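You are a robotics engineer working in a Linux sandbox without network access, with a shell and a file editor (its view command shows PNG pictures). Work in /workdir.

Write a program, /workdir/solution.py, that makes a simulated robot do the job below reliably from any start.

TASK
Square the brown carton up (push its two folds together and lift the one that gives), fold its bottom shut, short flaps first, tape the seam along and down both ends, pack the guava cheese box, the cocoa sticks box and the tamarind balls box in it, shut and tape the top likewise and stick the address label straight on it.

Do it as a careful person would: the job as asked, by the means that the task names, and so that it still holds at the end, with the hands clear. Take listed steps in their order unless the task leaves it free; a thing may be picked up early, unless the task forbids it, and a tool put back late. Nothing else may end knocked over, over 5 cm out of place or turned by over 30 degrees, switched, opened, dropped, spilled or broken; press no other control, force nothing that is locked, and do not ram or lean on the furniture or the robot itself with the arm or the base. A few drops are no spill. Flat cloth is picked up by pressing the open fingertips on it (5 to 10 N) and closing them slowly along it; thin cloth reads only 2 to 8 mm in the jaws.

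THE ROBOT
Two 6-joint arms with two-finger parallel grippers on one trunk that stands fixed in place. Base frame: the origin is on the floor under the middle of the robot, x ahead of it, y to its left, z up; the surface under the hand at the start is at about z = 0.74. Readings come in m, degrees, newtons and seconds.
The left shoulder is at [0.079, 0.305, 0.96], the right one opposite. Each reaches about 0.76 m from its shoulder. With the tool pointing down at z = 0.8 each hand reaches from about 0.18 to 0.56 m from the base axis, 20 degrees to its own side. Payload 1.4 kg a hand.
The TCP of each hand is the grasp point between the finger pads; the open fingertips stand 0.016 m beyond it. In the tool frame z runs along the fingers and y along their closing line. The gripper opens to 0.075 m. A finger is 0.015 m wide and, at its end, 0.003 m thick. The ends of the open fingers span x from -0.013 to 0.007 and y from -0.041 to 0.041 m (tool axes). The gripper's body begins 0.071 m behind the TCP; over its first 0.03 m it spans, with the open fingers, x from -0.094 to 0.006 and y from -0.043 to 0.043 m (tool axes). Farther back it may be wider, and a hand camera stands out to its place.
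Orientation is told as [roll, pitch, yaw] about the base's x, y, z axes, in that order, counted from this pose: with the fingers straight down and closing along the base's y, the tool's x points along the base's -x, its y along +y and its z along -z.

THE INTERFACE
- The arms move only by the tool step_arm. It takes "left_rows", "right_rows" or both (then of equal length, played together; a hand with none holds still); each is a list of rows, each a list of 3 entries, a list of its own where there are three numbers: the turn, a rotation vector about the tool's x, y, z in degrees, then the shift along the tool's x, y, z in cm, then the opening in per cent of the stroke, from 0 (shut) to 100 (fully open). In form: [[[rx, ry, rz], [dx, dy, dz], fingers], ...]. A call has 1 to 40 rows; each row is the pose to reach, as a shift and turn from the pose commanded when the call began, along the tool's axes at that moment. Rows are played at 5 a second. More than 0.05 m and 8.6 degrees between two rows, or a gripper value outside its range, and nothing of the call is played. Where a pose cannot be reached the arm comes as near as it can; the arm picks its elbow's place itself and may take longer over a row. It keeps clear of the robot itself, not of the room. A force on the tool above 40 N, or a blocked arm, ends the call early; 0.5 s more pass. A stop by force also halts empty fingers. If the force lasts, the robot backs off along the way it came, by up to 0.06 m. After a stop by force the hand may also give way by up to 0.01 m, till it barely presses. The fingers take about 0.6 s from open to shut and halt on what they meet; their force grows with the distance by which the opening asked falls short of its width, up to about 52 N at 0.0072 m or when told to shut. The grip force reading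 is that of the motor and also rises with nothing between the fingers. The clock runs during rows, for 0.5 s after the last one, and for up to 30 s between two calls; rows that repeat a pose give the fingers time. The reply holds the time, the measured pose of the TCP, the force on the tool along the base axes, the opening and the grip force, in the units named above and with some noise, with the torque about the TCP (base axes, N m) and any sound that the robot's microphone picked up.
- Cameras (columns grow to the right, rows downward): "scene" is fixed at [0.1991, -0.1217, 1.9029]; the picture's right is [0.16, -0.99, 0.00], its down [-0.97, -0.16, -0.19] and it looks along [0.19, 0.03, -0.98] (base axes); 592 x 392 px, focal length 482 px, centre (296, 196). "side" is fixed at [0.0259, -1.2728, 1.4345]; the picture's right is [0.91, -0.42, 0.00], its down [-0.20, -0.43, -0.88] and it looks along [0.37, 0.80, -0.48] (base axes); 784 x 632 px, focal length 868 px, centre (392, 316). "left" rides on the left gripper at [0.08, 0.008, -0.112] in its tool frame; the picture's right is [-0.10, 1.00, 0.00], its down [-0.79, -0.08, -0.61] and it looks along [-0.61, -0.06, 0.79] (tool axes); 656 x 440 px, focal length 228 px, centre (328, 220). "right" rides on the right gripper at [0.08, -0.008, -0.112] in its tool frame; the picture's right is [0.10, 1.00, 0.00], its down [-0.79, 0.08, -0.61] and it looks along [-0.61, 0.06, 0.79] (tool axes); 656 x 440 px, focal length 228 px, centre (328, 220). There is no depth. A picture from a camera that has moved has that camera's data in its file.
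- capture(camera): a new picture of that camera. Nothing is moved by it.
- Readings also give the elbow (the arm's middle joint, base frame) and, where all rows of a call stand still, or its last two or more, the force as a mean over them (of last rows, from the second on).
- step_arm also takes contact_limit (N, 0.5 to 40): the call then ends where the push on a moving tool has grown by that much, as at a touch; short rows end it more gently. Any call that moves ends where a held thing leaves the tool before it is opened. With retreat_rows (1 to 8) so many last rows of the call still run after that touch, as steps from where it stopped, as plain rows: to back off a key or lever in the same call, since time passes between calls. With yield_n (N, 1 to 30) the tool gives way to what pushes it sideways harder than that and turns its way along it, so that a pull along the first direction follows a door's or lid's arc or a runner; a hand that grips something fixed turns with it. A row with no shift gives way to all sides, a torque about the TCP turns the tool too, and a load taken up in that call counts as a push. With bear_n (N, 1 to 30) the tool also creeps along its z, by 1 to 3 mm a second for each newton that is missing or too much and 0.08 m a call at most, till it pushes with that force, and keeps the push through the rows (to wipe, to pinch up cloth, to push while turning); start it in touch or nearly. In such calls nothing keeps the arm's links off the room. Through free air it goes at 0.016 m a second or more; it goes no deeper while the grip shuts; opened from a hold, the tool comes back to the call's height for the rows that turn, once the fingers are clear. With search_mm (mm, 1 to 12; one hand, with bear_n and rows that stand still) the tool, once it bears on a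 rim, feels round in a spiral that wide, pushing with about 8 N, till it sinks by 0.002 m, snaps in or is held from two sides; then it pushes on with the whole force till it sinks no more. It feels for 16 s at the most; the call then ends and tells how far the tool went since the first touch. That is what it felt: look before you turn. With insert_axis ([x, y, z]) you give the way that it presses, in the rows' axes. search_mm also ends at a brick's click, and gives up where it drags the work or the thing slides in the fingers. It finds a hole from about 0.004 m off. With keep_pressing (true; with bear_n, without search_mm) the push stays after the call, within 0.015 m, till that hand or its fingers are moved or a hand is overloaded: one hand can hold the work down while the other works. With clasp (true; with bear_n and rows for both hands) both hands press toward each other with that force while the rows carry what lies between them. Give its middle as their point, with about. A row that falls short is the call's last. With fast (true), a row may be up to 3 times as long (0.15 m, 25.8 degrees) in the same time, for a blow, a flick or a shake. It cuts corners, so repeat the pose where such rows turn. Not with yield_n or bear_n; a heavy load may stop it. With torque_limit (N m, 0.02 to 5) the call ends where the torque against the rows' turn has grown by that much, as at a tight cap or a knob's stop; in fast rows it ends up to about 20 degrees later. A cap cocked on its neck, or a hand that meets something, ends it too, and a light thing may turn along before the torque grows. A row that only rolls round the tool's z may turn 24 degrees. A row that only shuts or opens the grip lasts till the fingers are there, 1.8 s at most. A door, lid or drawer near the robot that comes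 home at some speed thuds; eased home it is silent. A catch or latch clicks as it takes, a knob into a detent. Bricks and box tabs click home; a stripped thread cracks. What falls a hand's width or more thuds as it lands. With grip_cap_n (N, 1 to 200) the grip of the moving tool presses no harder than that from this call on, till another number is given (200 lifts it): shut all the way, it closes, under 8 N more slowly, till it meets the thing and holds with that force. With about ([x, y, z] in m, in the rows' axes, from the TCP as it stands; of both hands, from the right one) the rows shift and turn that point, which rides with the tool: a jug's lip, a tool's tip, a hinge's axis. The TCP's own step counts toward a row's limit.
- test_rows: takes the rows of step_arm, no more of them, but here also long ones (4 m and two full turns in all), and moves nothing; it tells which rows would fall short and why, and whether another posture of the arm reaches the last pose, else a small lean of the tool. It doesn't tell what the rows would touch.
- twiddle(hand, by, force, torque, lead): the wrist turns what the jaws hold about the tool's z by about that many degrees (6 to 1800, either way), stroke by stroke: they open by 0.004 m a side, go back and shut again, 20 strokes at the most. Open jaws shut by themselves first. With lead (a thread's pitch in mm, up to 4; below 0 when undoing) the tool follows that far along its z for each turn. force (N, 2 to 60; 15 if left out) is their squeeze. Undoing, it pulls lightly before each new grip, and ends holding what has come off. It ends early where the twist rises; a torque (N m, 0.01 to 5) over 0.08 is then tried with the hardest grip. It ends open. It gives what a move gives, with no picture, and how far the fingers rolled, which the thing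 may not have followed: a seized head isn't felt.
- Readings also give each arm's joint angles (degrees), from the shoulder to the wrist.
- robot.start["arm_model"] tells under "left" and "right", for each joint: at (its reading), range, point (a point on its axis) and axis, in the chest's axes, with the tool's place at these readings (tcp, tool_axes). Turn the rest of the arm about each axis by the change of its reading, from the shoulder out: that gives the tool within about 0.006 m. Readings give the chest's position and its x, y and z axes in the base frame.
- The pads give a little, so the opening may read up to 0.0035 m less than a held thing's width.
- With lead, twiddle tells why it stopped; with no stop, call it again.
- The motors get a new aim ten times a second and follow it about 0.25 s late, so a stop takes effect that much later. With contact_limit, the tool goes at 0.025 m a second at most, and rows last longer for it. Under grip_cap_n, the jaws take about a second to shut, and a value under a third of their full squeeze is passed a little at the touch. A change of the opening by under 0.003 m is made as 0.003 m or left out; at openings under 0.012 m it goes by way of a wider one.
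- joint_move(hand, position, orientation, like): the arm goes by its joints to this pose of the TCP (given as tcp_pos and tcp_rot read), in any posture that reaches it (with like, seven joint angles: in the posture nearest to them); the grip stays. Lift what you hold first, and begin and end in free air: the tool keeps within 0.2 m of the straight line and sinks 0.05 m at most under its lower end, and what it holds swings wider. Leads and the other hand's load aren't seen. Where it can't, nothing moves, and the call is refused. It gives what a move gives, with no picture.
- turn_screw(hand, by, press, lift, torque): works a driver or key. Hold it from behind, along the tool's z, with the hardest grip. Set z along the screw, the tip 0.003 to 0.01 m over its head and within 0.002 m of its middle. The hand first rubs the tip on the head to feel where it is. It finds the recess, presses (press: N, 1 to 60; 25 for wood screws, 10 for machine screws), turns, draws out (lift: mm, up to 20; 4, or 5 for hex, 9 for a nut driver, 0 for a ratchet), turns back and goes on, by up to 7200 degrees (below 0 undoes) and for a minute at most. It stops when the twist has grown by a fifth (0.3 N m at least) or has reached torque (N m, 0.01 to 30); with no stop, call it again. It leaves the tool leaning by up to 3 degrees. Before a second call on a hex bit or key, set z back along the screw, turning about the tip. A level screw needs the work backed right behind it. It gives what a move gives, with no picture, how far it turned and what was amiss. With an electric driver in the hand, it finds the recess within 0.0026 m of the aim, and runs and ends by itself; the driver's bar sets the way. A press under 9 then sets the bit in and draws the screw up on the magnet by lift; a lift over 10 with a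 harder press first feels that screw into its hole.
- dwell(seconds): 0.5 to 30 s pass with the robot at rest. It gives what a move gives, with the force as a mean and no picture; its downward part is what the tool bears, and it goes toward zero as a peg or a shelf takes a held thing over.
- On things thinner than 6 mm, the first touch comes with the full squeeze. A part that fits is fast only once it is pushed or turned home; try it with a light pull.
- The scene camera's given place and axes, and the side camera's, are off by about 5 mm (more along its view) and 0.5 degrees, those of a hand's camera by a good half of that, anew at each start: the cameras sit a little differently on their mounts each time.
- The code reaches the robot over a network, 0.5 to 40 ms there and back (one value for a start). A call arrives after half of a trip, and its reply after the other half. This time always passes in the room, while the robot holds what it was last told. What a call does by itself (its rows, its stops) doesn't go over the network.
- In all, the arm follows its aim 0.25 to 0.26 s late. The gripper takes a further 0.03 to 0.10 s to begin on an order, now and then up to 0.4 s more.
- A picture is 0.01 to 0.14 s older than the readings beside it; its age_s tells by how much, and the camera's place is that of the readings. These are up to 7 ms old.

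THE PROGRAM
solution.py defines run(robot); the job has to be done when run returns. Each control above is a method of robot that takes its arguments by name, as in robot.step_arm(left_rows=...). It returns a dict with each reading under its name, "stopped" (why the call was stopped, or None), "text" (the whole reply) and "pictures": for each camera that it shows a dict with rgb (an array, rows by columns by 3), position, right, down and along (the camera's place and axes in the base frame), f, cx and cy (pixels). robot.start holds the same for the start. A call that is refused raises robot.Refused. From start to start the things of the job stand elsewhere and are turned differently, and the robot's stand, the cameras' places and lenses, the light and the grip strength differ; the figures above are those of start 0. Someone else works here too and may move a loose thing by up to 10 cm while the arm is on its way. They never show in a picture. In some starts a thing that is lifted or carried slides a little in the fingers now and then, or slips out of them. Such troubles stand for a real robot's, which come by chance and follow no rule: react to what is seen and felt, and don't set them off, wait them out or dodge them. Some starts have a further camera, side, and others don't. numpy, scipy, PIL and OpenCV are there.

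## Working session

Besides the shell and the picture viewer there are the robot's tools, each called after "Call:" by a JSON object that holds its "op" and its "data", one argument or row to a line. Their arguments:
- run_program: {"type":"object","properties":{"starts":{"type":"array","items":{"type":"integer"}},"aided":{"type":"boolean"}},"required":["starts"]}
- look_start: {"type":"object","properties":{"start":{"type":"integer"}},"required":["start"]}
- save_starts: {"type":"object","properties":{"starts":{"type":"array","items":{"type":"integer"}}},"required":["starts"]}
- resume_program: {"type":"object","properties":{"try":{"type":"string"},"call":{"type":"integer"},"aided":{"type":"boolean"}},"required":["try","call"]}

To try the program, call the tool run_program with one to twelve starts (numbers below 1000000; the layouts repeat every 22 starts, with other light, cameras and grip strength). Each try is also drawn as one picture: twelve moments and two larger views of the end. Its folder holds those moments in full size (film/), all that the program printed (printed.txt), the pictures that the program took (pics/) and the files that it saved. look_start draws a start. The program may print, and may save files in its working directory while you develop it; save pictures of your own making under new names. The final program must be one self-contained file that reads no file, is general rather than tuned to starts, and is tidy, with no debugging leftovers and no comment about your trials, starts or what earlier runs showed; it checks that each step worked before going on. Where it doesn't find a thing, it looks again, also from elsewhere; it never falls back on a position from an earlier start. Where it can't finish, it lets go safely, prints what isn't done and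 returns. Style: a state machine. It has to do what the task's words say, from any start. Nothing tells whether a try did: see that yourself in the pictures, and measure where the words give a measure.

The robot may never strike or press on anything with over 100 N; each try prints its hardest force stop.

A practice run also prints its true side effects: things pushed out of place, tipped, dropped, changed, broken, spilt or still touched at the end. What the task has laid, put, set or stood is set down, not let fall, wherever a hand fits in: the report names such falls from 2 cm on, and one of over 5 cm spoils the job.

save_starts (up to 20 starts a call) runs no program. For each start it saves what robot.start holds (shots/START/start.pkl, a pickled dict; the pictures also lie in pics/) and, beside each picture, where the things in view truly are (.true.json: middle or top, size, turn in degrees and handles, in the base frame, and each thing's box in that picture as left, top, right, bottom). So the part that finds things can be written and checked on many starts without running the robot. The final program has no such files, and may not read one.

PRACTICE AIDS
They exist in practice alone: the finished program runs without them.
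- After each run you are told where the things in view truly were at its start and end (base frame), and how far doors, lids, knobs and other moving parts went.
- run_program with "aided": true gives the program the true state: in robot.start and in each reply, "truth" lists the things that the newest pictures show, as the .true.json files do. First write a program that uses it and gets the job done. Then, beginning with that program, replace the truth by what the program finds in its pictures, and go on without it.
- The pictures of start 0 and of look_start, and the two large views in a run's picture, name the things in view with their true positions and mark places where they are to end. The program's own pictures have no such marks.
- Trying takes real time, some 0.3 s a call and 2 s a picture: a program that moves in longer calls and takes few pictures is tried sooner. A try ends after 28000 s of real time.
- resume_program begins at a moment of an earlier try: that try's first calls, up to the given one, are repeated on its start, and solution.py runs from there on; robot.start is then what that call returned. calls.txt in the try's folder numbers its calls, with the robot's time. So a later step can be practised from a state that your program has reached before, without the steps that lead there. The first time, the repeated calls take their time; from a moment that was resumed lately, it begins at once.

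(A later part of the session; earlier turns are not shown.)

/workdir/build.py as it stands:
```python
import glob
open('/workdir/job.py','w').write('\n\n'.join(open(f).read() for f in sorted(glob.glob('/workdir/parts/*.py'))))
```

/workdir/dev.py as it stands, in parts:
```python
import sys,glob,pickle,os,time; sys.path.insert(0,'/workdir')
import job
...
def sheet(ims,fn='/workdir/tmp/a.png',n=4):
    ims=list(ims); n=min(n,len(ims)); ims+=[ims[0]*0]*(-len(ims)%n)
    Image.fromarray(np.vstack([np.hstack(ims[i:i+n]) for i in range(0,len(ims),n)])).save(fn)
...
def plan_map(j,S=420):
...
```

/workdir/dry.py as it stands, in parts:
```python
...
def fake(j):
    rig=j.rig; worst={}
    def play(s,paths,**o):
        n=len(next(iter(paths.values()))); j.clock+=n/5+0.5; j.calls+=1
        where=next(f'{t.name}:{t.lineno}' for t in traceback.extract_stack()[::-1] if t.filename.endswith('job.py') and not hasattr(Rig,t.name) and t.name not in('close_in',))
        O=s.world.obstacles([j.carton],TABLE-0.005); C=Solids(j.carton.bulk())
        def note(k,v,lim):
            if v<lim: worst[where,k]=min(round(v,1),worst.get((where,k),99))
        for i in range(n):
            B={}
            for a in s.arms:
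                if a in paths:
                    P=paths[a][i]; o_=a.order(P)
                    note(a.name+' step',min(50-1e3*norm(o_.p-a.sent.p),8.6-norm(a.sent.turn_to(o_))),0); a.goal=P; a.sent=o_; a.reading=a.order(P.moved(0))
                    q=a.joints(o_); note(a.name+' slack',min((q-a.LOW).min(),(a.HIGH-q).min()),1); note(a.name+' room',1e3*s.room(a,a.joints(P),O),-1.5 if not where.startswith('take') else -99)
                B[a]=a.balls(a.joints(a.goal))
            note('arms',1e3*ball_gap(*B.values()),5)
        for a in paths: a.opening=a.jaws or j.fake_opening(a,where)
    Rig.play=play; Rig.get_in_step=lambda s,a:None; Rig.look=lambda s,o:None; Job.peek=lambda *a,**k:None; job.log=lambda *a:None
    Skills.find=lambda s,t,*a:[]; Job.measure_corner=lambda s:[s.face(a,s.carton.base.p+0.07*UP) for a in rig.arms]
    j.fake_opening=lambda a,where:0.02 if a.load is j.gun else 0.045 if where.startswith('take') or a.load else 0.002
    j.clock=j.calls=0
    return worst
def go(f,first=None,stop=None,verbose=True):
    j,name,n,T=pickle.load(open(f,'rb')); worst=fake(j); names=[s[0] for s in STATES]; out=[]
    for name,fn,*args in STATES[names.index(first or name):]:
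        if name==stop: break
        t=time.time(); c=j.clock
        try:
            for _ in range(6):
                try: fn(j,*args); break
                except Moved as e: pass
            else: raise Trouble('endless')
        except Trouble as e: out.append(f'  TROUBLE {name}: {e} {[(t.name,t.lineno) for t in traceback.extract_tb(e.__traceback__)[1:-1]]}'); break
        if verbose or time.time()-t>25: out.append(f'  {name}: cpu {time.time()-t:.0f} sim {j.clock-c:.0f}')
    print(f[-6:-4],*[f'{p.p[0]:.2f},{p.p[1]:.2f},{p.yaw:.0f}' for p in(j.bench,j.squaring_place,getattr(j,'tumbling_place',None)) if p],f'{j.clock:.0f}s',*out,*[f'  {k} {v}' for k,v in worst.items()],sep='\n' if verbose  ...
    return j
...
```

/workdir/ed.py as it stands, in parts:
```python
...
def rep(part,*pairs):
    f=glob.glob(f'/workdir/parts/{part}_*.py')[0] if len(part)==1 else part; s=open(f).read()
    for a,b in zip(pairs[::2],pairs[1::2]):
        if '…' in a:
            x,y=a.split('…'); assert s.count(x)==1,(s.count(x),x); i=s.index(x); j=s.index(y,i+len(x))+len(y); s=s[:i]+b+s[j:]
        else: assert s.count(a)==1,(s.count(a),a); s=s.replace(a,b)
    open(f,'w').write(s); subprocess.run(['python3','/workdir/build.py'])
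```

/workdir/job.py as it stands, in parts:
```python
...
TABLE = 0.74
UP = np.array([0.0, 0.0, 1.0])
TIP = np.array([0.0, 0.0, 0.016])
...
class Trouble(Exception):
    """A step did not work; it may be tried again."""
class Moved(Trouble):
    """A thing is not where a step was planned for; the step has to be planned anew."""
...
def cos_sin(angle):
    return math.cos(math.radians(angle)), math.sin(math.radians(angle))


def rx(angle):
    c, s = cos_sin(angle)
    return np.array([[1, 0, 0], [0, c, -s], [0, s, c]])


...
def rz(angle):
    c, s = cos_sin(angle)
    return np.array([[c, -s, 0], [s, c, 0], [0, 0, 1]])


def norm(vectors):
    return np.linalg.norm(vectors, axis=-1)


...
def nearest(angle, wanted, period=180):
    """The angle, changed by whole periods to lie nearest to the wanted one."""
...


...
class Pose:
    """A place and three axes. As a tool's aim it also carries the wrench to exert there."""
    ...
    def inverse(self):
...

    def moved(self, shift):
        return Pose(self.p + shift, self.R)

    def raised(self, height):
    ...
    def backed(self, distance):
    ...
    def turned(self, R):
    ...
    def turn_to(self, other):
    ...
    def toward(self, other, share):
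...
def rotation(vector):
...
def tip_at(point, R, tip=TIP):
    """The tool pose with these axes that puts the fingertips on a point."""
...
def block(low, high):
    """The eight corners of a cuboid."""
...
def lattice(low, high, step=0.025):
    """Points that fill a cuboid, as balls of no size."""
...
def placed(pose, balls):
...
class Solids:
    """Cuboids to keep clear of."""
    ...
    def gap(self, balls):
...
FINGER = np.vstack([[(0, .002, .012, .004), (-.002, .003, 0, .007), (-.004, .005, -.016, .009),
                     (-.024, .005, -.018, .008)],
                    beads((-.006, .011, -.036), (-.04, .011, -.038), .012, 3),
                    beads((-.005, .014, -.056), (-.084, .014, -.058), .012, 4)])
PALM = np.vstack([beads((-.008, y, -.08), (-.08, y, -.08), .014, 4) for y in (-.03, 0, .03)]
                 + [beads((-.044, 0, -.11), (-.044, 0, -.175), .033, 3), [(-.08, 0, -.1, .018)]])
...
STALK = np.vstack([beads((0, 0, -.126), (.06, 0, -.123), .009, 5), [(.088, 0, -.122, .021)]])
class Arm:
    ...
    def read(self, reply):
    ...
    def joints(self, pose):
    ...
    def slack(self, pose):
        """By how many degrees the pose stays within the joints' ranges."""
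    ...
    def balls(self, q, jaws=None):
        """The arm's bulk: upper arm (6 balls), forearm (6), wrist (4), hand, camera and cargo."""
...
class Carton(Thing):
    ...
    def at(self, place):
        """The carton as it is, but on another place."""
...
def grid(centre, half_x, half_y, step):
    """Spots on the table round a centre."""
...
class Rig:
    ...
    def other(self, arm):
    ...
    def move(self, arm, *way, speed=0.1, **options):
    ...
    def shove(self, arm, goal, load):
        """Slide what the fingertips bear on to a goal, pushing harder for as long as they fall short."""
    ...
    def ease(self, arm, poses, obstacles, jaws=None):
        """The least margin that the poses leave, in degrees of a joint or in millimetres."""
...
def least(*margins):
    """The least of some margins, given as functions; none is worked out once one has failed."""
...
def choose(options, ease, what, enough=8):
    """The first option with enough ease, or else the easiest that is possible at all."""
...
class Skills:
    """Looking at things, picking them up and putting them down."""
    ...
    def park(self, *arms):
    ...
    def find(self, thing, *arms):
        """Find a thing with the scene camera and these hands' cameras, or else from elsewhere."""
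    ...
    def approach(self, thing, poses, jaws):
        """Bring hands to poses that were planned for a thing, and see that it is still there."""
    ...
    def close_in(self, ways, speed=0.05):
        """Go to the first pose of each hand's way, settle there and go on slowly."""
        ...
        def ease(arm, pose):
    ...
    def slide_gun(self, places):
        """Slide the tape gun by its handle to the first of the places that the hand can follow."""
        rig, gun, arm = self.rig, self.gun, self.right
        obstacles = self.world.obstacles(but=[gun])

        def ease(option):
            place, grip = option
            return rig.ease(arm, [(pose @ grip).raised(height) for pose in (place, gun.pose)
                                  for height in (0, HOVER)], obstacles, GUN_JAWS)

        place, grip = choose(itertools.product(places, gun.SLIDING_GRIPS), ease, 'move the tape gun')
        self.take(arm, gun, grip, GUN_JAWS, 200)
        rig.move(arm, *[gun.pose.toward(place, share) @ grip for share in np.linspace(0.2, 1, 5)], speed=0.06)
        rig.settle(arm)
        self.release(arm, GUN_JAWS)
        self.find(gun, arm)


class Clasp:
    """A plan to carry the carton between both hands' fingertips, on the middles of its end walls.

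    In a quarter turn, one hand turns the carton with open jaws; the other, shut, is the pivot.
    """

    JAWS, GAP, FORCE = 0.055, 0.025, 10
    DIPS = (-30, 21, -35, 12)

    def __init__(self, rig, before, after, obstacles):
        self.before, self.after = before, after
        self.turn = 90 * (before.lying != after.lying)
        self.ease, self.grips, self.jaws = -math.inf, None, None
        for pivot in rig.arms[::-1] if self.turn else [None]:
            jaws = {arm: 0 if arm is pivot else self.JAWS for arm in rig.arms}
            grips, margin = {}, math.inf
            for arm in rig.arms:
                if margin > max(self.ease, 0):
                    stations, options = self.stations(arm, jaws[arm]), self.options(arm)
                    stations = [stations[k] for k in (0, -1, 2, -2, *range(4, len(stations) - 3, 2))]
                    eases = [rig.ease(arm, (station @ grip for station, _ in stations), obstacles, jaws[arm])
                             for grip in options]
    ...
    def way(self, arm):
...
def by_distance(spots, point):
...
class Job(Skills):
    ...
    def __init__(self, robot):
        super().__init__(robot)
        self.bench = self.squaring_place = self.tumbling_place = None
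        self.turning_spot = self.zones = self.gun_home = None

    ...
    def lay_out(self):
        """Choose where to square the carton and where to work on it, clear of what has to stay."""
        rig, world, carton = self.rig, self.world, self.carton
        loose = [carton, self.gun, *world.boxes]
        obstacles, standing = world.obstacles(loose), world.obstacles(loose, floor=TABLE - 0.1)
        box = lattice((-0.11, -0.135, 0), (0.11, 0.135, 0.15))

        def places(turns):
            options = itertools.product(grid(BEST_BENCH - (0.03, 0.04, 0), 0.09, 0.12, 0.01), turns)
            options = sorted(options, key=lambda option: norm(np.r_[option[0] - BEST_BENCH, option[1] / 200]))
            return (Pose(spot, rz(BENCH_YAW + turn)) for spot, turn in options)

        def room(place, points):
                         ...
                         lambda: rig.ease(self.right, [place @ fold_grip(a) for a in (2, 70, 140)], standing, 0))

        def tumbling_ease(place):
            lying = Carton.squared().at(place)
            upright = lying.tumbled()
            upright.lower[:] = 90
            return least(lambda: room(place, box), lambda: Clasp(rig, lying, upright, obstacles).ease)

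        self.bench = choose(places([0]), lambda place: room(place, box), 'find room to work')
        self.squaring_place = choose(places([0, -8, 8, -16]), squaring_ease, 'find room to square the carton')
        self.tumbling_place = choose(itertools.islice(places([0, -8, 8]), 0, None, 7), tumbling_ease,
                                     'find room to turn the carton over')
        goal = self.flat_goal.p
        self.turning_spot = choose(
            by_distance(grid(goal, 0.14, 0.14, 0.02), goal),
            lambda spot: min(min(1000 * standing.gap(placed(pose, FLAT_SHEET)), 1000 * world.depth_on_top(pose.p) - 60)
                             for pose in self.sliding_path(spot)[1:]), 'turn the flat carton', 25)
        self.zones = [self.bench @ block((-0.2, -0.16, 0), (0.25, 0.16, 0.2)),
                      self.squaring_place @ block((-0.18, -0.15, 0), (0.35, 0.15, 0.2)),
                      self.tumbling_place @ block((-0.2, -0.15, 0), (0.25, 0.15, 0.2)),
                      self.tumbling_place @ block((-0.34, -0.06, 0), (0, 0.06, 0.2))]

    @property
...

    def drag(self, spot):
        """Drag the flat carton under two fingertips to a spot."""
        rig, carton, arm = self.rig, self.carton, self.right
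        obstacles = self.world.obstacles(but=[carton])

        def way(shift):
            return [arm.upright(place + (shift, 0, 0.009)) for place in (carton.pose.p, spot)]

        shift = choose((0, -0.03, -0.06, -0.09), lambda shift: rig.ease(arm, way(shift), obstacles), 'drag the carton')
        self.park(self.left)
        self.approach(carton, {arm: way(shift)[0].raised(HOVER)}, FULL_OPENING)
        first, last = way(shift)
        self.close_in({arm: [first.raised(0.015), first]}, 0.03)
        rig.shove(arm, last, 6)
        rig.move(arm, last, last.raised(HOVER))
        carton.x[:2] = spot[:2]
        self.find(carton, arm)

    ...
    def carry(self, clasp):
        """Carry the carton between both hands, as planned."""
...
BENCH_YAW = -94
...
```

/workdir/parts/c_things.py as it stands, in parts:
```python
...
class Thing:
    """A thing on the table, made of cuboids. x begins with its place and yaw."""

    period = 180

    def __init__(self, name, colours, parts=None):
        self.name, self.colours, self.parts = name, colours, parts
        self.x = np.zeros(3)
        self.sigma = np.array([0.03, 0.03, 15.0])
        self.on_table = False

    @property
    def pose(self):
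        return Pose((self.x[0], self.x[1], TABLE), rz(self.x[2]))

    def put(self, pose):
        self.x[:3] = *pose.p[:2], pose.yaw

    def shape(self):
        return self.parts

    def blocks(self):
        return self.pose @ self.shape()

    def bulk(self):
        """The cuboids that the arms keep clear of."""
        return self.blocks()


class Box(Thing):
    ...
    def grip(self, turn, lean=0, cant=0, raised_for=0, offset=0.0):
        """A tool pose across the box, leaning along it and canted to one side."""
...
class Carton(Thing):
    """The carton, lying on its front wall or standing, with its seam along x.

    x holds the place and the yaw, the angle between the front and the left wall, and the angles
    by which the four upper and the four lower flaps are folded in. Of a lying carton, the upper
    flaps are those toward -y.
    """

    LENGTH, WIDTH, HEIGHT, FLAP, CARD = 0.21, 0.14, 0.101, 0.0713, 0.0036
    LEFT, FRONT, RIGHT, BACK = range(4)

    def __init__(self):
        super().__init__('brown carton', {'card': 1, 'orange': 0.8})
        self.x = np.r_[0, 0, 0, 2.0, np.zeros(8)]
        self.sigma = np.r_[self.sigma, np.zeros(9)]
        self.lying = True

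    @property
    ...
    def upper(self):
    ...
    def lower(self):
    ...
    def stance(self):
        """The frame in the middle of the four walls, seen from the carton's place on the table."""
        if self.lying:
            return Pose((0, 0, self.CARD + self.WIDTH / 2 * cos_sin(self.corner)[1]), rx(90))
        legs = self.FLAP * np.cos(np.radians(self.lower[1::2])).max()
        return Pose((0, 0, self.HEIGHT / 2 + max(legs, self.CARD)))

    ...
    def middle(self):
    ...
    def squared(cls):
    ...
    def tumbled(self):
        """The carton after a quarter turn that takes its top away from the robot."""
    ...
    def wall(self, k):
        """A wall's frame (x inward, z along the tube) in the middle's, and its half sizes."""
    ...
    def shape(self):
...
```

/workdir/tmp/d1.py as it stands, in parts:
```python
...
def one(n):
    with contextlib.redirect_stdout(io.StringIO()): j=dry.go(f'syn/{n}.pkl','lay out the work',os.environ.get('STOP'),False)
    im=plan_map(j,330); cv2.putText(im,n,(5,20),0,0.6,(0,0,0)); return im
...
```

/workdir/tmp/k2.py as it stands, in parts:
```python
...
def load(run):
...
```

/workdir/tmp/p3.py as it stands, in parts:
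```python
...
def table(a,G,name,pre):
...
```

```bash
cd /workdir && cat ed.py && cat > tmp/e.py <<'E'
import sys; sys.path.insert(0,'/workdir')
from ed import rep
rep('c','''    """The carton, lying on its front wall or standing, with its seam along x.

    x holds the place and the yaw, the angle between the front and the left wall, and the angles
    by which the four upper and the four lower flaps are folded in. Of a lying carton, the upper
    flaps are those toward -y.
    """''','''    """The carton, standing with its seam along x or lying on one of its walls, the bed.

    x holds the place and the yaw, the angle between the front and the left wall, and the angles
    by which the four upper and the four lower flaps are folded in. Of a lying carton, the upper
    flaps are those toward -y.
    """''',
'        self.lying = True\n','        self.bed = self.FRONT\n',
'''        if self.lying:
            return Pose((0, 0, self.CARD + self.WIDTH / 2 * cos_sin(self.corner)[1]), rx(90))
''','''        if self.bed is not None:
            frame = self.wall(self.bed)[0]
            return Pose((0, 0, self.CARD / 2 - frame.p @ frame.R[:, 0]), rx(90) @ rz(90) @ frame.R.T)
''',
'''    def tumbled(self):…        return after
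''','''    def tumbled(self, bed):
        """The carton stood up, or else laid on a wall with its lower flaps named the upper ones."""
        after = copy.deepcopy(self)
        after.bed = bed
        if self.bed is None and bed is not None:
            after.x[3:] = 180 - self.corner, *self.lower[[0, 3, 2, 1]], *self.upper[[0, 3, 2, 1]]
        return after

    def name_sides(self, yaw):
        """Name the walls of the standing carton so that its yaw comes nearest to this one."""
        if abs(nearest(self.x[2], yaw, 360) - yaw) > 90:
            self.x[4:] = *np.roll(self.upper, 2), *np.roll(self.lower, 2)
        self.x[2] = nearest(self.x[2], yaw)
''')
rep('g','class Clasp:…def viewpoint','''class Pinch:
    """A hold on one of the carton's upper flaps, by its edge or by its end, in the carton's frame."""

    JAWS, DEPTH = 0.045, 0.02

    def __init__(self, carton, k, offset, slant, side):
        flap, width = carton.middle.inverse() @ carton.flap(k, carton.upper[k]), carton.wall(k)[1]
        self.by_end = abs(slant) > 90
        tip, out, touched = (0, offset * width, carton.FLAP - self.DEPTH), UP, [3 * k + 1]
        if self.by_end:
            tip, out = (0, offset * (width - self.DEPTH), 0.043), np.array([0, offset, 0])
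            touched.append(3 * ((k - offset) % 4) + 1)
        self.pose, self.out = flap @ tip_at(tip, rx(180 + slant) @ rz(90 * side)), flap.R @ out
        self.blocks = carton.stance().inverse() @ carton.shape()
        self.untouched = np.delete(self.blocks, touched, 0)

    def room(self, pose):
        """The gap between the carton and the open hand at a pose."""
        finger = FINGER + (0, self.JAWS / 2, 0, 0)
        return min(Solids(self.untouched).gap(placed(pose, np.vstack([finger, finger * (1, -1, 1, 1)]))),
                   Solids(self.blocks).gap(placed(pose, np.vstack([PALM, STALK]))))


class Haul:
    """A plan to take the carton by a pinch. The jaws may come askew: as they shut, it slides round."""

    def __init__(self, rig, obstacles, arm, pinch, start, skew):
        self.rig, self.obstacles, self.arm, self.pinch = rig, obstacles, arm, pinch
        self.start, self.skew = start, skew

    def taken(self):
        point = Pose(self.start @ self.pinch.pose @ TIP)
        return point.turned(rz(self.skew)) @ point.inverse() @ self.start

    def way_in(self):
        pose = self.taken() @ self.pinch.pose
        return [pose.moved(self.start.R @ self.pinch.out * distance) for distance in (0.045, 0.03, 0)]

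    def way_out(self, end):
        return [end @ self.pinch.pose.moved(self.pinch.out * distance) for distance in (0, 0.045)]

    def flight(self, end, lift):
        """The carton's frames in the air, with its lowest corner at a height above the table."""
        frames = [self.taken().toward(end, share) for share in np.linspace(0, 1, 9)]
        return [frame.raised(TABLE + lift - (frame @ self.pinch.blocks)[..., 2].min()) for frame in frames]

    def ease_in(self):
        return least(lambda: self.rig.ease(self.arm, self.way_in()[::-2], self.obstacles, Pinch.JAWS),
                     lambda: 2000 * self.pinch.room(self.pinch.pose),
                     lambda: 2000 * self.pinch.room(self.start.inverse() @ self.way_in()[-1]))

    def ease_to(self, end, lift):
        margin = self.rig.ease(self.arm, self.way_out(end), self.obstacles, Pinch.JAWS)
        last = self.arm.joints(self.way_in()[-1])
        for frame in self.flight(end, lift) if margin > 0 else []:
            pose = frame @ self.pinch.pose
            q, bulk = self.arm.joints(pose), self.pinch.blocks
            margin = least(lambda: min(margin, 45 - np.abs(q - last).max()),
                           lambda: self.rig.ease(self.arm, [pose], self.obstacles, 0),
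                           lambda: 1000 * Solids(frame @ bulk).gap(self.arm.balls(q)[:16]),
                           lambda: 1000 * self.obstacles.gap(placed(frame, lattice(bulk.min((0, 1)), bulk.max((0, 1)), 0.04))))
            last = q
        return margin


def viewpoint''',
'''        self.find(gun, arm)

''','''        self.find(gun, arm)

    def plan_haul(self, beds, places):
        """How to take the carton, lay it on one of these walls or stand it, and on which of the places."""
        carton, obstacles = self.carton, self.world.obstacles(but=[self.carton])
        hauls = []
        for bed in beds:
            after, laying = carton.tumbled(bed), carton.bed is None and bed is not None
            holds = ([(end, -end * slant) for end in (1, -1) for slant in range(120, 146, 5)] if laying else
                     list(itertools.product((0, -0.35, 0.35, -0.7, 0.7), sorted(range(-70, 71, 10), key=abs))))
            for (offset, slant), k, side in itertools.product(holds, range(4), (1, -1)):
                if k % 2 == (carton.bed != carton.FRONT):
                    pinch = Pinch(after, k, offset, slant, side)
                    for arm, skew in itertools.product(self.rig.arms, [0] if laying else (0, -12, 12, -20, 20, -28, 28)):
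                        haul = Haul(self.rig, obstacles, arm, pinch, carton.middle.turned(rx(180 * laying)), skew)
                        hauls.append((haul, after, haul.ease_in()))
        hauls = sorted((haul for haul in hauls if haul[2] > 0), key=lambda haul: abs(haul[0].skew) / 5 - min(haul[2], 14))
        place, lift, (haul, after, _) = choose(
            itertools.product(places, (0.025, 0.06), hauls[:40]),
            lambda way: min(way[2][2], way[2][0].ease_to(way[0] @ way[2][1].stance(), way[1])),
            'carry the carton', min([8] + [0.8 * haul[2] for haul in hauls[:1]]))
        return haul, after.at(place), lift

''')
rep('h','''    def carry(self, clasp):…    def look_over''','''    def carry(self, beds, places):
        """Carry the carton by a flap to one of these places, to lie on one of these walls or to stand."""
        rig, carton = self.rig, self.carton
        haul, after, lift = self.plan_haul(beds, places)
        arm, body = haul.arm, carton.middle.inverse() @ haul.start
        self.park(rig.other(arm))
        self.approach(carton, {arm: haul.way_in()[0]}, Pinch.JAWS)
        haul.start = carton.middle @ body
        self.close_in({arm: haul.way_in()[1:]})
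        rig.grip(arm, 0)
        if arm.opening < 0.001:
            raise Trouble(f'the {arm.name} hand missed the flap')
        rig.move(arm, *[frame @ haul.pinch.pose for frame in haul.flight(after.middle, lift)])
        down, clear = haul.way_out(after.middle)
        rig.move(arm, down, speed=0.04)
        rig.grip(arm, Pinch.JAWS)
        rig.move(arm, clear)
        carton.x, carton.bed = after.x, after.bed
        if carton.bed is None:
            carton.name_sides(BENCH_YAW)
        self.look_over()

    def centre(self):
        """Set the standing carton on the bench, unless it stands there."""
        carton, bench = self.carton, self.bench
        if norm(carton.pose.p - bench.p) > 0.012 or norm(carton.pose.turn_to(bench)) > 3:
            self.carry([None], [bench, bench.turned(rz(180))])

    def tumble(self, *beds):
        """Give the carton a quarter turn, on to one of these walls or to stand."""
        turns = sorted(range(0, 360, 15), key=lambda turn: abs(nearest(turn, 0)))
        self.carry(beds, [self.bench @ Pose((0, -back, 0), rz(turn)) for back in (0, 0.03, 0.06) for turn in turns])

    def stand_up(self):
        if self.carton.bed is not None:
            self.tumble(None)
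        self.centre()

    def look_over''',
'''        def tumbling_ease(place):…        self.bench = choose''','        self.bench = choose',
'''        self.tumbling_place = choose(…over')\n''','',
''',
                      self.tumbling_place @ block((-0.2, -0.15, 0), (0.25, 0.15, 0.2)),
                      self.tumbling_place @ block((-0.34, -0.06, 0), (0, 0.06, 0.2))]''',']',
'self.bench = self.squaring_place = self.tumbling_place = None','self.bench = self.squaring_place = None',
'''        loose = [carton, self.gun, *world.boxes]
        obstacles, standing = world.obstacles(loose), world.obstacles(loose, floor=TABLE - 0.1)''','''        standing = world.obstacles([carton, self.gun, *world.boxes], floor=TABLE - 0.1)''')
E
python3 tmp/e.py && python3 - <<'E'
import sys; sys.path.insert(0,'/workdir')
from dev import *
for f in glob.glob('syn/*.pkl')+['runs/075_start0/st/172.pkl','runs/064_start0/st/120.pkl']:
    d=pickle.load(open(f,'rb')); d[0].carton.bed=1; pickle.dump(d,open(f,'wb'))
E
sed -i 's/^    j.clock=j.calls=0/    j.clock=j.calls=0; j.notes=[]; ph=Skills.plan_haul\n    def plan(s,*a):\n        h,af,l=r=ph(s,*a); d=(h.start@h.pinch.pose).R[:,2]; j.notes.append(f"<{h.arm.name[0]} sk{h.skew} dip{-np.degrees(np.arcsin(d[2])):.0f} e{h.ease_in():.0f},{h.ease_to(af.middle,l):.0f} t{nearest(af.x[2]-j.bench.yaw,0,360):.0f} b{1e2*norm(af.pose.p-j.bench.p):.0f} l{l}>"); return r\n    Skills.plan_haul=plan/; s/,\*out,/,*j.notes,*out,/' dry.py && python3 dry.py runs/075_start0/st/172.pkl
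```

```text
import glob,subprocess
def rep(part,*pairs):
    f=glob.glob(f'/workdir/parts/{part}_*.py')[0] if len(part)==1 else part; s=open(f).read()
    for a,b in zip(pairs[::2],pairs[1::2]):
        if '…' in a:
            x,y=a.split('…'); assert s.count(x)==1,(s.count(x),x); i=s.index(x); j=s.index(y,i+len(x))+len(y); s=s[:i]+b+s[j:]
        else: assert s.count(a)==1,(s.count(a),a); s=s.replace(a,b)
    open(f,'w').write(s); subprocess.run(['python3','/workdir/build.py'])
72
0.42,-0.13,-94
0.40,-0.10,-94
0.41,-0.13,-94
0s
  TROUBLE stand it on its top: there is no way to carry the carton [('stand_up', 1585), ('tumble', 1581), ('carry', 1553), ('plan', 27), ('plan_haul', 1226)]
```

```bash
cd /workdir && sed -i "s/,getattr(j,'tumbling_place',None)//" dry.py && cat > tmp/p5.py <<'E'
import sys; sys.path.insert(0,'/workdir')
from dev import *
j,_,_,_=pickle.load(open('runs/075_start0/st/172.pkl','rb')); c=j.carton; O=j.world.obstacles(but=[c]); after=c.tumbled(None); print(c.x)
H=[]
for off in (0,-.35,.35,-.7,.7):
 for sl in range(-70,71,10):
  for k in (0,2):
   for side in (1,-1):
    p=Pinch(after,k,off,sl,side)
    for a in j.rig.arms:
     for sk in (0,-12,12,-20,20,-28,28):
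        h=Haul(j.rig,O,a,p,c.middle,sk); e=j.rig.ease(a,h.way_in()[::-2],O,Pinch.JAWS)
        if e>0: H.append((h.ease_in(),e,a.name,k,off,sl,side,sk,h))
H.sort(key=lambda r:-r[0])
for r in H[:8]: print(*[round(v,2) if isinstance(v,float) else v for v in r[:-1]])
h=H[0][-1]; a=h.arm
for t in range(-180,180,30):
    end=j.bench.turned(rz(t))@after.stance()
    print(t,round(j.rig.ease(a,h.way_out(end),O,Pinch.JAWS)),[round(j.rig.ease(a,[f@h.pinch.pose],O,0)) for f in h.flight(end,0.025)],round(h.ease_to(end,0.025)),round(h.ease_to(end,0.06)))
E
python3 tmp/p5.py
```

```text
[  0.393  -0.106 -92.204  90.022   0.582  -1.368  -2.03    1.962  -1.75   -5.807  -0.58   -0.622]
-5.42 27.11 left 0 0.7 -60 1 0
-5.42 27.11 left 0 0.7 -60 1 -12
-5.42 27.11 left 0 0.7 -60 1 12
-5.42 27.11 left 0 0.7 -60 1 -20
-5.42 27.11 left 0 0.7 -60 1 20
-5.42 27.11 left 0 0.7 -60 1 -28
-5.42 23.41 left 0 0.7 -60 1 28
-5.42 27.11 right 0 0.7 -60 1 0
-180 -5 [46, 41, 16, -8, -32, -55, -51, -28, -5] -5 -5
-150 -13 [46, 22, -17, -22, -24, -26, -25, -22, -15] -13 -13
-120 -38 [46, 20, -20, -26, -31, -35, -38, -39, -40] -38 -38
-90 -49 [46, 19, -21, -28, -34, -39, -44, -47, -50] -49 -49
-60 -53 [46, 20, -21, -28, -35, -41, -46, -51, -55] -53 -53
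-30 -55 [46, 23, -7, -27, -34, -40, -46, -51, -56] -55 -55
0 -53 [46, 27, 5, -24, -31, -37, -43, -49, -55] -53 -53
30 -46 [46, 29, 12, -6, -27, -32, -37, -43, -48] -46 -46
60 0 [46, 32, 21, 11, 4, 0, -1, 0, 4] 0 0
90 -27 [46, 36, 30, 27, 28, 20, 8, -7, -27] -27 -27
120 -63 [46, 41, 37, 23, 7, -9, -27, -45, -63] -63 -63
150 -40 [46, 45, 26, 7, -14, -34, -53, -57, -40] -40 -40
```

```bash
cd /workdir && cat > tmp/p6.py <<'E'
exec(open('tmp/p5.py').read().split('H=[]')[0])
a=j.right
for off in (0.35,0,-.35,-.7):
 for sl in (-70,-60,-50):
    p=Pinch(after,0,off,sl,-1)
    print(off,sl,round(1e3*p.room(p.pose)),[(sk,round(1e3*p.room(h.start.inverse()@h.way_in()[-1])),*[(round(a.slack(P)),round(1e3*j.rig.room(a,a.joints(P),O,0.045))) for P in h.way_in()[::-2]]) for sk in (-20,-28) for h in [Haul(j.rig,O,a,p,c.middle,sk)]])
P=h.way_in()[-1]; print(P.p,P.R,a.joints(P),c.middle.p,c.middle.R)
E
python3 tmp/p6.py
```

```text
[  0.393  -0.106 -92.204  90.022   0.582  -1.368  -2.03    1.962  -1.75   -5.807  -0.58   -0.622]
0.35 -70 -12 [(-20, -2, (27, 25), (34, -18)), (-28, 1, (34, 28), (33, -17))]
0.35 -60 -5 [(-20, 5, (31, 14), (37, -24)), (-28, 8, (33, 18), (31, -23))]
0.35 -50 4 [(-20, 13, (36, 5), (36, -34)), (-28, 14, (31, 13), (27, -32))]
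0 -70 -6 [(-20, 4, (27, 23), (34, -22)), (-28, 7, (35, 26), (38, -19))]
0 -60 6 [(-20, 16, (31, 13), (39, -32)), (-28, 18, (38, 18), (35, -27))]
0 -50 19 [(-20, 27, (36, -5), (40, -36)), (-28, 29, (35, 2), (31, -29))]
-0.35 -70 3 [(-20, 8, (27, 23), (34, -22)), (-28, 9, (35, 26), (42, -19))]
-0.35 -60 20 [(-20, 22, (31, 9), (39, -28)), (-28, 23, (40, 16), (39, -25))]
-0.35 -50 34 [(-20, 35, (36, -16), (44, -41)), (-28, 36, (39, -12), (35, -45))]
-0.7 -70 6 [(-20, 8, (27, 24), (34, -21)), (-28, 9, (35, 24), (42, -14))]
-0.7 -60 16 [(-20, 19, (31, -2), (39, -38)), (-28, 20, (40, 4), (43, -32))]
-0.7 -50 21 [(-20, 21, (36, -30), (45, -57)), (-28, 22, (43, -20), (38, -55))]Traceback (most recent call last):
  File "/workdir/tmp/p6.py", line 7, in <module>
    P=h.way_in()[-1]; print(P.p,P.R,a.joints(P),c.middle.p,c.middle.R)
      ^
NameError: name 'h' is not defined
```

```bash
cd /workdir && cat > tmp/d2.py <<'E'
import sys; sys.path.insert(0,'/workdir')
from dev import *
ims=[]
for n in sys.argv[1:]:
    j=pickle.load(open(f'syn/{n}.pkl','rb'))[0]; j.lay_out(); j.zones=[]; c=Carton.squared().at(j.squaring_place); j.carton.x=c.x
    im=plan_map(j,330)[20:260,20:410].copy(); cv2.putText(im,n,(5,20),0,0.6,(0,0,0)); ims.append(im)
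sheet(ims,n=4)
E
python3 tmp/d2.py 00 01 04 07 11 13 14 15 17 18 19 21
```

```text
(no output)
```

View /workdir/tmp/a.png

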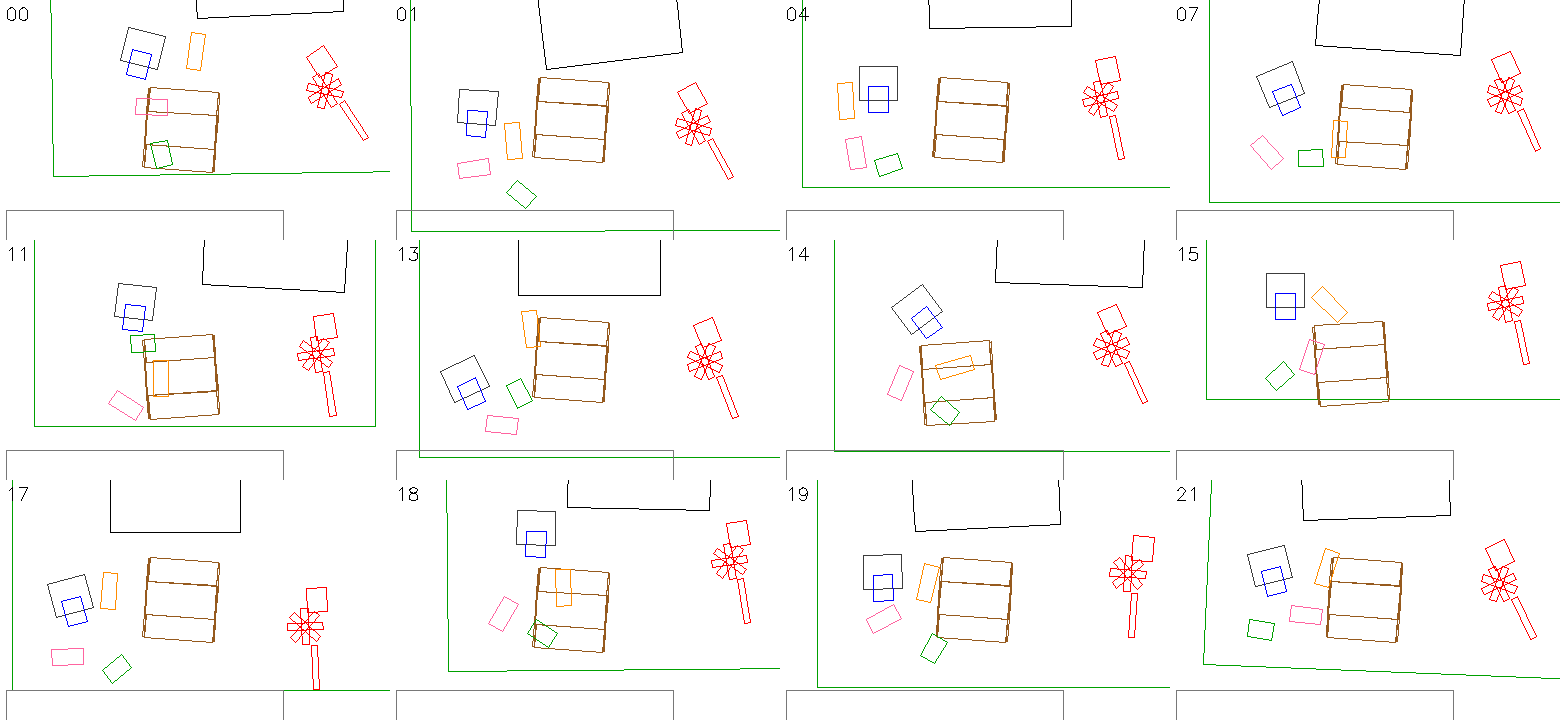

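```bash
cd /workdir && cat > tmp/e.py <<'E'
import sys; sys.path.insert(0,'/workdir')
from ed import rep
rep('g','JAWS, DEPTH = 0.045, 0.02','JAWS, DEPTH = 0.045, 0.019',
'''    """A plan to take the carton by a pinch. The jaws…        return point.turned(rz(self.skew)) @ point.inverse() @ self.start
''','''    """A plan to take the carton by a pinch. The jaws may come tilted: it follows them as it rises."""

    def __init__(self, rig, obstacles, arm, pinch, start, tilt):
        self.rig, self.obstacles, self.arm, self.pinch = rig, obstacles, arm, pinch
        self.start, self.tilt = start, tilt
        self.ease = least(lambda: rig.ease(arm, self.way_in()[::-2], obstacles, Pinch.JAWS),
                          lambda: 3000 * pinch.room(pinch.pose))

    def taken(self):
        tool = (self.start @ self.pinch.pose).backed(0.008)
        return Pose(tool.p, rotation(self.tilt * np.cross(UP, tool.R[:, 2]))) @ Pose(-tool.p) @ self.start
''',
'''        return [pose.moved(self.start.R @ self.pinch.out * distance) for distance in (0.045, 0.03, 0)]
''','''        before = pose.moved(self.start.R @ self.pinch.out * 0.03)
        return [before.backed(0.03), before, pose]
''',
'''    def ease_in(self):…self.way_in()[-1]))

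''','',
'''    def plan_haul(self…        return haul, after.at(place), lift
''','''    def hauls(self, carton, beds):
        """The ways to take the carton so as to lay it on one of these walls or stand it, best first."""
        obstacles, hauls = self.world.obstacles(but=[self.carton]), []
        for bed in beds:
            after, laying = carton.tumbled(bed), carton.bed is None and bed is not None
            holds = ([(end, -end * slant) for end in (1, -1) for slant in range(120, 146, 5)] if laying else
                     itertools.product((0, -0.3, 0.3, -0.6, 0.6), sorted(range(-66, 67, 11), key=abs)))
            for (offset, slant), k, side in itertools.product(holds, (carton.FRONT, carton.BACK), (1, -1)):
                pinch, start = Pinch(after, k, offset, slant, side), carton.middle.turned(rx(180 * laying))
                hauls += [Haul(self.rig, obstacles, arm, pinch, start, tilt) for arm in self.rig.arms
                          for tilt in ((13, 17, 21) if carton.bed == carton.FRONT else (0,))]
        return sorted((haul for haul in hauls if haul.ease > 0), key=lambda haul: haul.tilt / 2 - min(haul.ease, 12))
''',
'''        self.blocks = carton.stance().inverse() @ carton.shape()
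''','''        self.carton, self.blocks = carton, carton.stance().inverse() @ carton.shape()
''')
rep('h','''        haul, after, lift = self.plan_haul(beds, places)
        arm, body = haul.arm, carton.middle.inverse() @ haul.start
''','''        hauls = self.hauls(carton, beds)[:60]
        place, lift, haul = choose(
            itertools.product(places, (0.025, 0.06), hauls),
            lambda way: min(way[2].ease, way[2].ease_to(way[0] @ way[2].pinch.carton.stance(), way[1])),
            'carry the carton', min([8] + [0.8 * haul.ease for haul in hauls[:1]]))
        arm, after, body = haul.arm, haul.pinch.carton.at(place), carton.middle.inverse() @ haul.start
''','''        if self.carton.bed is not None:
            self.tumble(None)
''','''        carton, obstacles = self.carton, self.world.obstacles([self.carton], TABLE - 0.1)

        def ease(spot):
            there = carton.at(Pose(spot, carton.pose.R))
            return least(lambda: 1000 * obstacles.gap(placed(there.pose, there.balls)) - 8,
                         lambda: max([0] + [haul.ease for haul in self.hauls(there, [None])]))

        if carton.bed == carton.FRONT and ease(carton.pose.p) < 4:
            spots = by_distance(grid(self.bench.p + (0.02, -0.04, 0), 0.03, 0.06, 0.02), self.bench.p + (0.01, 0, 0))
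            self.drag(choose(spots, ease, 'get at a flap of the carton'), 4)
            raise Moved('the carton has been dragged into reach')
        if carton.bed is not None:
            self.tumble(None)
''','def drag(self, spot):','def drag(self, spot, load=6):','Drag the flat carton under','Drag the lying carton under',
'place + (shift, 0, 0.009))','place + (shift, 0, 2 * carton.stance().p[2] - 0.003))','rig.shove(arm, last, 6)','rig.shove(arm, last, load)')
rep('c','''    @property
    def rim(self):''','''    @property
    def balls(self):
        return lattice(self.shape().min((0, 1)), self.shape().max((0, 1)), 0.04)

    @property
    def rim(self):''')
rep('g','''            q, bulk = self.arm.joints(pose), self.pinch.blocks
''','''            q, carton = self.arm.joints(pose), self.pinch.carton
''','Solids(frame @ bulk)','Solids(frame @ self.pinch.blocks)','placed(frame, lattice(bulk.min((0, 1)), bulk.max((0, 1)), 0.04))','placed(frame @ carton.stance().inverse(), carton.balls)')
rep('./dry.py','j.notes=[]; ph=…    Skills.plan_haul=plan','''j.notes=[]; ch=job.choose
    def cho(o,e,what,*a):
        r=ch(o,e,what,*a)
        if what=='carry the carton': pl,l,h=r; d=(h.start@h.pinch.pose).R[:,2]; j.notes.append(f"<{h.arm.name[0]} ti{h.tilt} dip{-np.degrees(np.arcsin(d[2])):.0f} e{h.ease:.0f},{e(r):.0f} t{nearest(pl.yaw-j.bench.yaw,0,360):.0f} b{1e2*norm(pl.p-j.bench.p):.0f} l{l*100:.0f}>")
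        return r
    job.choose=cho''')
E
python3 tmp/e.py && python3 dry.py runs/075_start0/st/172.pkl;  STEP="carry:3" ./R 075_start0 172
```

```text
72
0.42,-0.13,-94
0.40,-0.10,-94
43s
<l ti21 dip-1 e8,8 t0 b0 l2>
  stand it on its top: cpu 5 sim 43
  look: cpu 0 sim 0
  ('approach:1123', 'right slack') -4.8
  ('drag:1441', 'right slack') -4.8
  ('drag:1443', 'right slack') -10.7
  ('park:1086', 'right slack') -10.7
/workdir/runs/075_start0/st/172.pkl
```

```bash
cd /workdir && python3 - <<'E'
import sys; sys.path.insert(0,'/workdir')
from ed import rep
rep('b','''        dip = np.interp(norm((point - self.base)[:2]), (''','''        stretch = norm((point - self.base)[:2]) + 0.7 * (point[2] - TABLE)
        dip = np.interp(stretch, (''','on a point of the table, and','on a point, and')
E
python3 - <<'E'
import sys; sys.path.insert(0,'/workdir')
from dev import *
j,_,_,_=pickle.load(open('runs/075_start0/st/172.pkl','rb')); c=j.carton; O=j.world.obstacles(but=[c]); after=c.tumbled(None); a=j.left
for X,Y in ((0.41,-0.11),(0.43,-0.11),(0.45,-0.11),(0.43,-0.17)):
  m=c.at(Pose((X,Y,TABLE),rz(-92))).middle
  for off,sl in ((0,66),(0,55),(0.3,55),(-0.3,66),(0,44)):
    p=Pinch(after,3,off,sl,1)
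    print(X,Y,off,sl,round(1e3*p.room(p.pose)),[(t,*[(round(a.slack(P)),round(1e3*j.rig.room(a,a.joints(P),O,0.045))) for P in Haul(j.rig,O,a,p,m,t).way_in()[::2]]) for t in (13,17,21)])
E
```

```text
0.41 -0.11 0 66 13 [(13, (0, -9), (6, 4)), (17, (11, -9), (15, 17)), (21, (19, -9), (24, 29))]
0.41 -0.11 0 55 29 [(13, (2, -24), (8, -6)), (17, (13, -24), (16, 7)), (21, (22, -18), (25, 19))]
0.41 -0.11 0.3 55 3 [(13, (8, -25), (13, -6)), (17, (18, -25), (21, 7)), (21, (28, -18), (29, 18))]
0.41 -0.11 -0.3 66 7 [(13, (-6, -8), (2, 3)), (17, (6, -8), (11, 17)), (21, (13, -8), (21, 29))]
0.41 -0.11 0 44 35 [(13, (9, -33), (12, -8)), (17, (20, -25), (21, 1)), (21, (29, -22), (30, 10))]
0.43 -0.11 0 66 13 [(13, (1, 0), (8, 12)), (17, (12, 11), (17, 26)), (21, (21, 11), (24, 40))]
0.43 -0.11 0 55 29 [(13, (3, -6), (9, 2)), (17, (13, -4), (17, 14)), (21, (24, -4), (26, 26))]
0.43 -0.11 0.3 55 3 [(13, (9, -7), (14, 2)), (17, (18, -5), (22, 14)), (21, (28, -5), (30, 26))]
0.43 -0.11 -0.3 66 7 [(13, (-4, 0), (4, 10)), (17, (8, 12), (13, 25)), (21, (15, 12), (22, 40))]
0.43 -0.11 0 44 35 [(13, (9, -14), (12, -7)), (17, (19, -15), (21, 7)), (21, (29, -15), (30, 19))]
0.45 -0.11 0 66 13 [(13, (3, 8), (10, 24)), (17, (14, 22), (19, 36)), (21, (23, 31), (22, 50))]
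0.45 -0.11 0 55 29 [(13, (4, -3), (10, 9)), (17, (14, 13), (19, 23)), (21, (24, 16), (27, 37))]
0.45 -0.11 0.3 55 3 [(13, (9, -2), (15, 10)), (17, (19, 13), (23, 24)), (21, (28, 15), (29, 37))]
0.45 -0.11 -0.3 66 7 [(13, (-1, 7), (6, 22)), (17, (10, 22), (15, 35)), (21, (17, 32), (21, 49))]
0.45 -0.11 0 44 35 [(13, (9, -8), (13, 2)), (17, (19, 3), (22, 14)), (21, (29, 5), (30, 26))]
0.43 -0.17 0 66 13 [(13, (11, 1), (17, 15)), (17, (20, 11), (25, 29)), (21, (27, 11), (25, 42))]
0.43 -0.17 0 55 29 [(13, (13, -6), (18, 3)), (17, (22, -4), (26, 15)), (21, (31, -4), (31, 27))]
0.43 -0.17 0.3 55 3 [(13, (18, -7), (23, 4)), (17, (27, -5), (31, 15)), (21, (34, -5), (32, 27))]
0.43 -0.17 -0.3 66 7 [(13, (6, 1), (12, 14)), (17, (16, 12), (21, 28)), (21, (26, 12), (24, 42))]
0.43 -0.17 0 44 35 [(13, (19, -14), (22, -6)), (17, (28, -15), (30, 7)), (21, (37, -15), (37, 19))]
```

```bash
cd /workdir && python3 - <<'E'
import sys; sys.path.insert(0,'/workdir')
from ed import rep
rep('g','''        self.by_end = abs(slant) > 90…flap.R @ out
''','''        axes, touched = rx(180 + slant) @ rz(90 * side), [3 * k + 1]
        if abs(slant) < 90:
            tip, self.out = (0, offset * width, carton.FLAP - self.DEPTH), UP / axes[2, 2]
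        else:
            tip, self.out = (0, offset * (width - self.DEPTH), 0.043), offset * axes[1]
            touched.append(3 * ((k - offset) % 4) + 1)
        self.pose = flap @ tip_at(tip, axes)
''','''        pose = self.taken() @ self.pinch.pose
        before…pose]
''','''        return [self.taken() @ self.pinch.pose @ Pose(self.pinch.out * distance) for distance in (0.038, 0.03, 0)]
''','end @ self.pinch.pose.moved(self.pinch.out * distance) for distance in (0, 0.045)','end @ self.pinch.pose @ Pose(self.pinch.out * distance) for distance in (0, 0.038)')
E
python3 dry.py runs/075_start0/st/172.pkl
```

```text
72
0.42,-0.13,-94
0.40,-0.10,-94
0s
  TROUBLE stand it on its top: there is no way to carry the carton [('stand_up', 1594), ('tumble', 1579), ('carry', 1548), ('cho', 27)]
```

Call:
{"op": "resume_program", "data": {
  "try": "075_start0",
  "call": 172,
  "aided": true
}}

```text
start 0: the program ran to its end; ended at 265 s after 2 calls; force stops 0; side effects: none; picture: runs/078_start0/film.png
truly, at the start (base frame, m): brown carton middle [0.417, -0.239, 0.742], turned -63.0 degrees; guava cheese box middle [0.467, -0.025, 0.756], turned -93.0 degrees; brown carton inside top [0.377, -0.259, 0.813], turned -63.0 degrees; cocoa sticks box middle [0.634, -0.162, 0.758], turned -8.0 degrees; tamarind balls box middle [0.324, -0.055, 0.759], turned 12.0 degrees; address label middle [0.603, 0.012, 0.815], turned -104.0 degrees; brown carton left bottom flap middle [0.327, -0.245, 0.748], turned to 0.0 degrees (shut 90.0, open 0.0); brown carton front bottom flap middle [0.34, -0.278, 0.742], turned to 0.0 degrees (shut 90.0, open 0.0); brown carton left wall middle [0.401, -0.207, 0.748], turned to 2.0 degrees (shut 90.0, open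 0.0); brown carton back bottom flap middle [0.405, -0.403, 0.751], turned to 0.0 degrees (shut 90.0, open 0.0); brown carton right bottom flap middle [0.424, -0.432, 0.744], turned to -0.0 degrees (shut 90.0, open 0.0); brown carton back wall middle [0.481, -0.363, 0.751], turned to 178.0 degrees (shut 90.0, open 0.0); brown carton left top flap middle [0.474, -0.17, 0.748], turned to 0.0 degrees (shut 90.0, open 0.0); brown carton front top flap middle [0.493, -0.199, 0.742], turned to 0.0 degrees (shut 90.0, open 0.0); brown carton back top flap middle [0.558, -0.323, 0.751], turned to 0.0 degrees (shut 90.0, open 0.0); brown carton right top flap middle [0.571, -0.356, 0.744], turned to -0.0 degrees (shut 90.0, open 0.0)
truly, at the end (base frame, m): brown carton middle [0.396, -0.107, 0.742], turned -93.0 degrees; guava cheese box middle [0.513, 0.13, 0.756], turned -90.0 degrees; cocoa sticks box middle [0.634, -0.162, 0.758], turned -8.0 degrees; tamarind balls box middle [0.333, 0.127, 0.759], turned -91.0 degrees; address label middle [0.603, 0.012, 0.815], turned -104.0 degrees; brown carton back bottom flap middle [0.31, -0.104, 0.885], turned to 0.1 degrees (shut 90.0, open 0.0); brown carton back wall middle [0.396, -0.108, 0.885], turned to 90.5 degrees (shut 90.0, open 0.0); brown carton left wall middle [0.401, 0.0, 0.814], turned to 89.5 degrees (shut 90.0, open 0.0); brown carton right bottom flap middle [0.309, -0.21, 0.813], turned to -0.0 degrees (shut 90.0, open 0.0); brown carton back top flap middle [0.482, -0.112, 0.885], turned to 0.0 degrees (shut 90.0, open 0.0); brown carton left bottom flap middle [0.318, 0.003, 0.814], turned to 0.0 degrees (shut 90.0, open 0.0); brown carton right wall middle [0.391, -0.214, 0.814], turned to 89.5 degrees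 (shut 90.0, open 0.0); brown carton left top flap middle [0.483, -0.004, 0.814], turned to 0.0 degrees (shut 90.0, open 0.0); brown carton right top flap middle [0.473, -0.218, 0.813], turned to 0.0 degrees (shut 90.0, open 0.0); brown carton front bottom flap middle [0.31, -0.103, 0.742], turned to 0.0 degrees (shut 90.0, open 0.0); brown carton front top flap middle [0.482, -0.111, 0.742], turned to 0.1 degrees (shut 90.0, open 0.0)
truly, parts that move: brown carton left bottom flap turns from 90 (shut) to 0 (open) degrees: 0 at the start, 0 to 0 on the way, 0 at the end; brown carton front bottom flap turns from 90 (shut) to 0 (open) degrees: 0 at the start, 0 to 0 on the way, 0 at the end; brown carton left wall turns from 90 (shut) to 0 (open) degrees: 2 at the start, 2 to 89.5 on the way, 89.5 at the end; brown carton back bottom flap turns from 90 (shut) to 0 (open) degrees: 0 at the start, 0 to 0.1 on the way, 0.1 at the end; brown carton right bottom flap turns from 90 (shut) to 0 (open) degrees: -0 at the start, -0 to -0 on the way, -0 at the end; brown carton back wall turns from 90 (shut) to 0 (open) degrees: 178 at the start, 90.5 to 178 on the way, 90.5 at the end; brown carton left top flap turns from 90 (shut) to 0 (open) degrees: 0 at the start, 0 to 0 on the way, 0 at the end; brown carton front top flap turns from 90 (shut) to 0 (open) degrees: 0 at the start, 0 to 0.1 on the way, 0.1 at the end
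```

```bash
cd /workdir && ./G; ./M 078_0:p
```

```text
== runs/078_start0
[172] t=263 stand it on its top
   TROUBLE: there is no way to carry the carton ['stand_up:1594', 'tumble:1579', 'carry:1548', 'choose:1065']
  [174] peek trouble mid [ 0.396 -0.107  0.814] yaw -93.0 wall 89.5 botLFRB 0 0 -0 0 top 0 0 0 0 l err [-1. -1. -1.] F [ 2. -2.  0.] r err [-1.  0.  0.] F [3. 1. 1.]
[174] t=263 end
```

View /workdir/tmp/a.png

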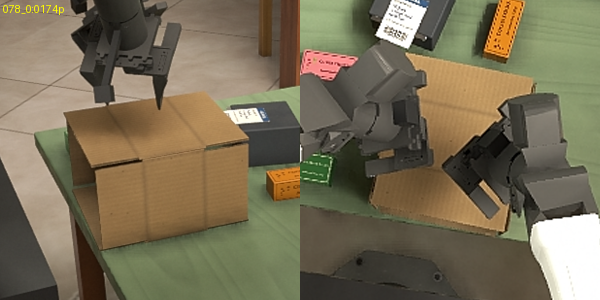

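```bash
cd /workdir && python3 - <<'E'
import sys; sys.path.insert(0,'/workdir')
from dev import *
j,_,_,_=pickle.load(open('runs/075_start0/st/172.pkl','rb')); c=j.carton
for h in j.hauls(c,[None])[:5]:
    a=h.arm; end=j.bench@h.pinch.carton.stance()
    print(a.name,h.tilt,round(h.ease),h.pinch.pose.p,h.pinch.pose.R[:,2],[round(j.rig.ease(a,[P],h.obstacles,0.045)) for P in h.way_out(end)])
    print('  ',[(round(a.slack(f@h.pinch.pose)),round(1e3*j.rig.room(a,a.joints(f@h.pinch.pose),h.obstacles,0))) for f in h.flight(end,0.025)])
E
```

```text
left 21 8 [0.023 0.07  0.116] [ 0.545  0.029 -0.838] [-13, -12]
   [(16, 104), (9, 117), (4, 113), (-1, 109), (-4, 104), (-6, 100), (-8, 95), (-10, 91), (-11, 86)]
left 21 8 [0.054 0.07  0.116] [ 0.545  0.029 -0.838] [-15, -13]
   [(15, 98), (8, 117), (2, 114), (-3, 110), (-6, 105), (-9, 101), (-11, 97), (-12, 92), (-13, 88)]
left 21 3 [-0.038  0.07   0.118] [ 0.375  0.032 -0.927] [-12, -12]
   [(9, 109), (3, 119), (-1, 116), (-3, 112), (-5, 108), (-5, 104), (-6, 100), (-5, 96), (-10, 91)]
left 17 1 [0.023 0.07  0.116] [ 0.545  0.029 -0.838] [-13, -12]
   [(18, 88), (10, 117), (4, 114), (0, 109), (-4, 105), (-7, 100), (-9, 96), (-10, 91), (-11, 86)]
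left 17 1 [0.054 0.07  0.116] [ 0.545  0.029 -0.838] [-15, -13]
   [(17, 84), (9, 118), (3, 114), (-2, 110), (-6, 106), (-9, 102), (-11, 97), (-12, 92), (-13, 88)]
```

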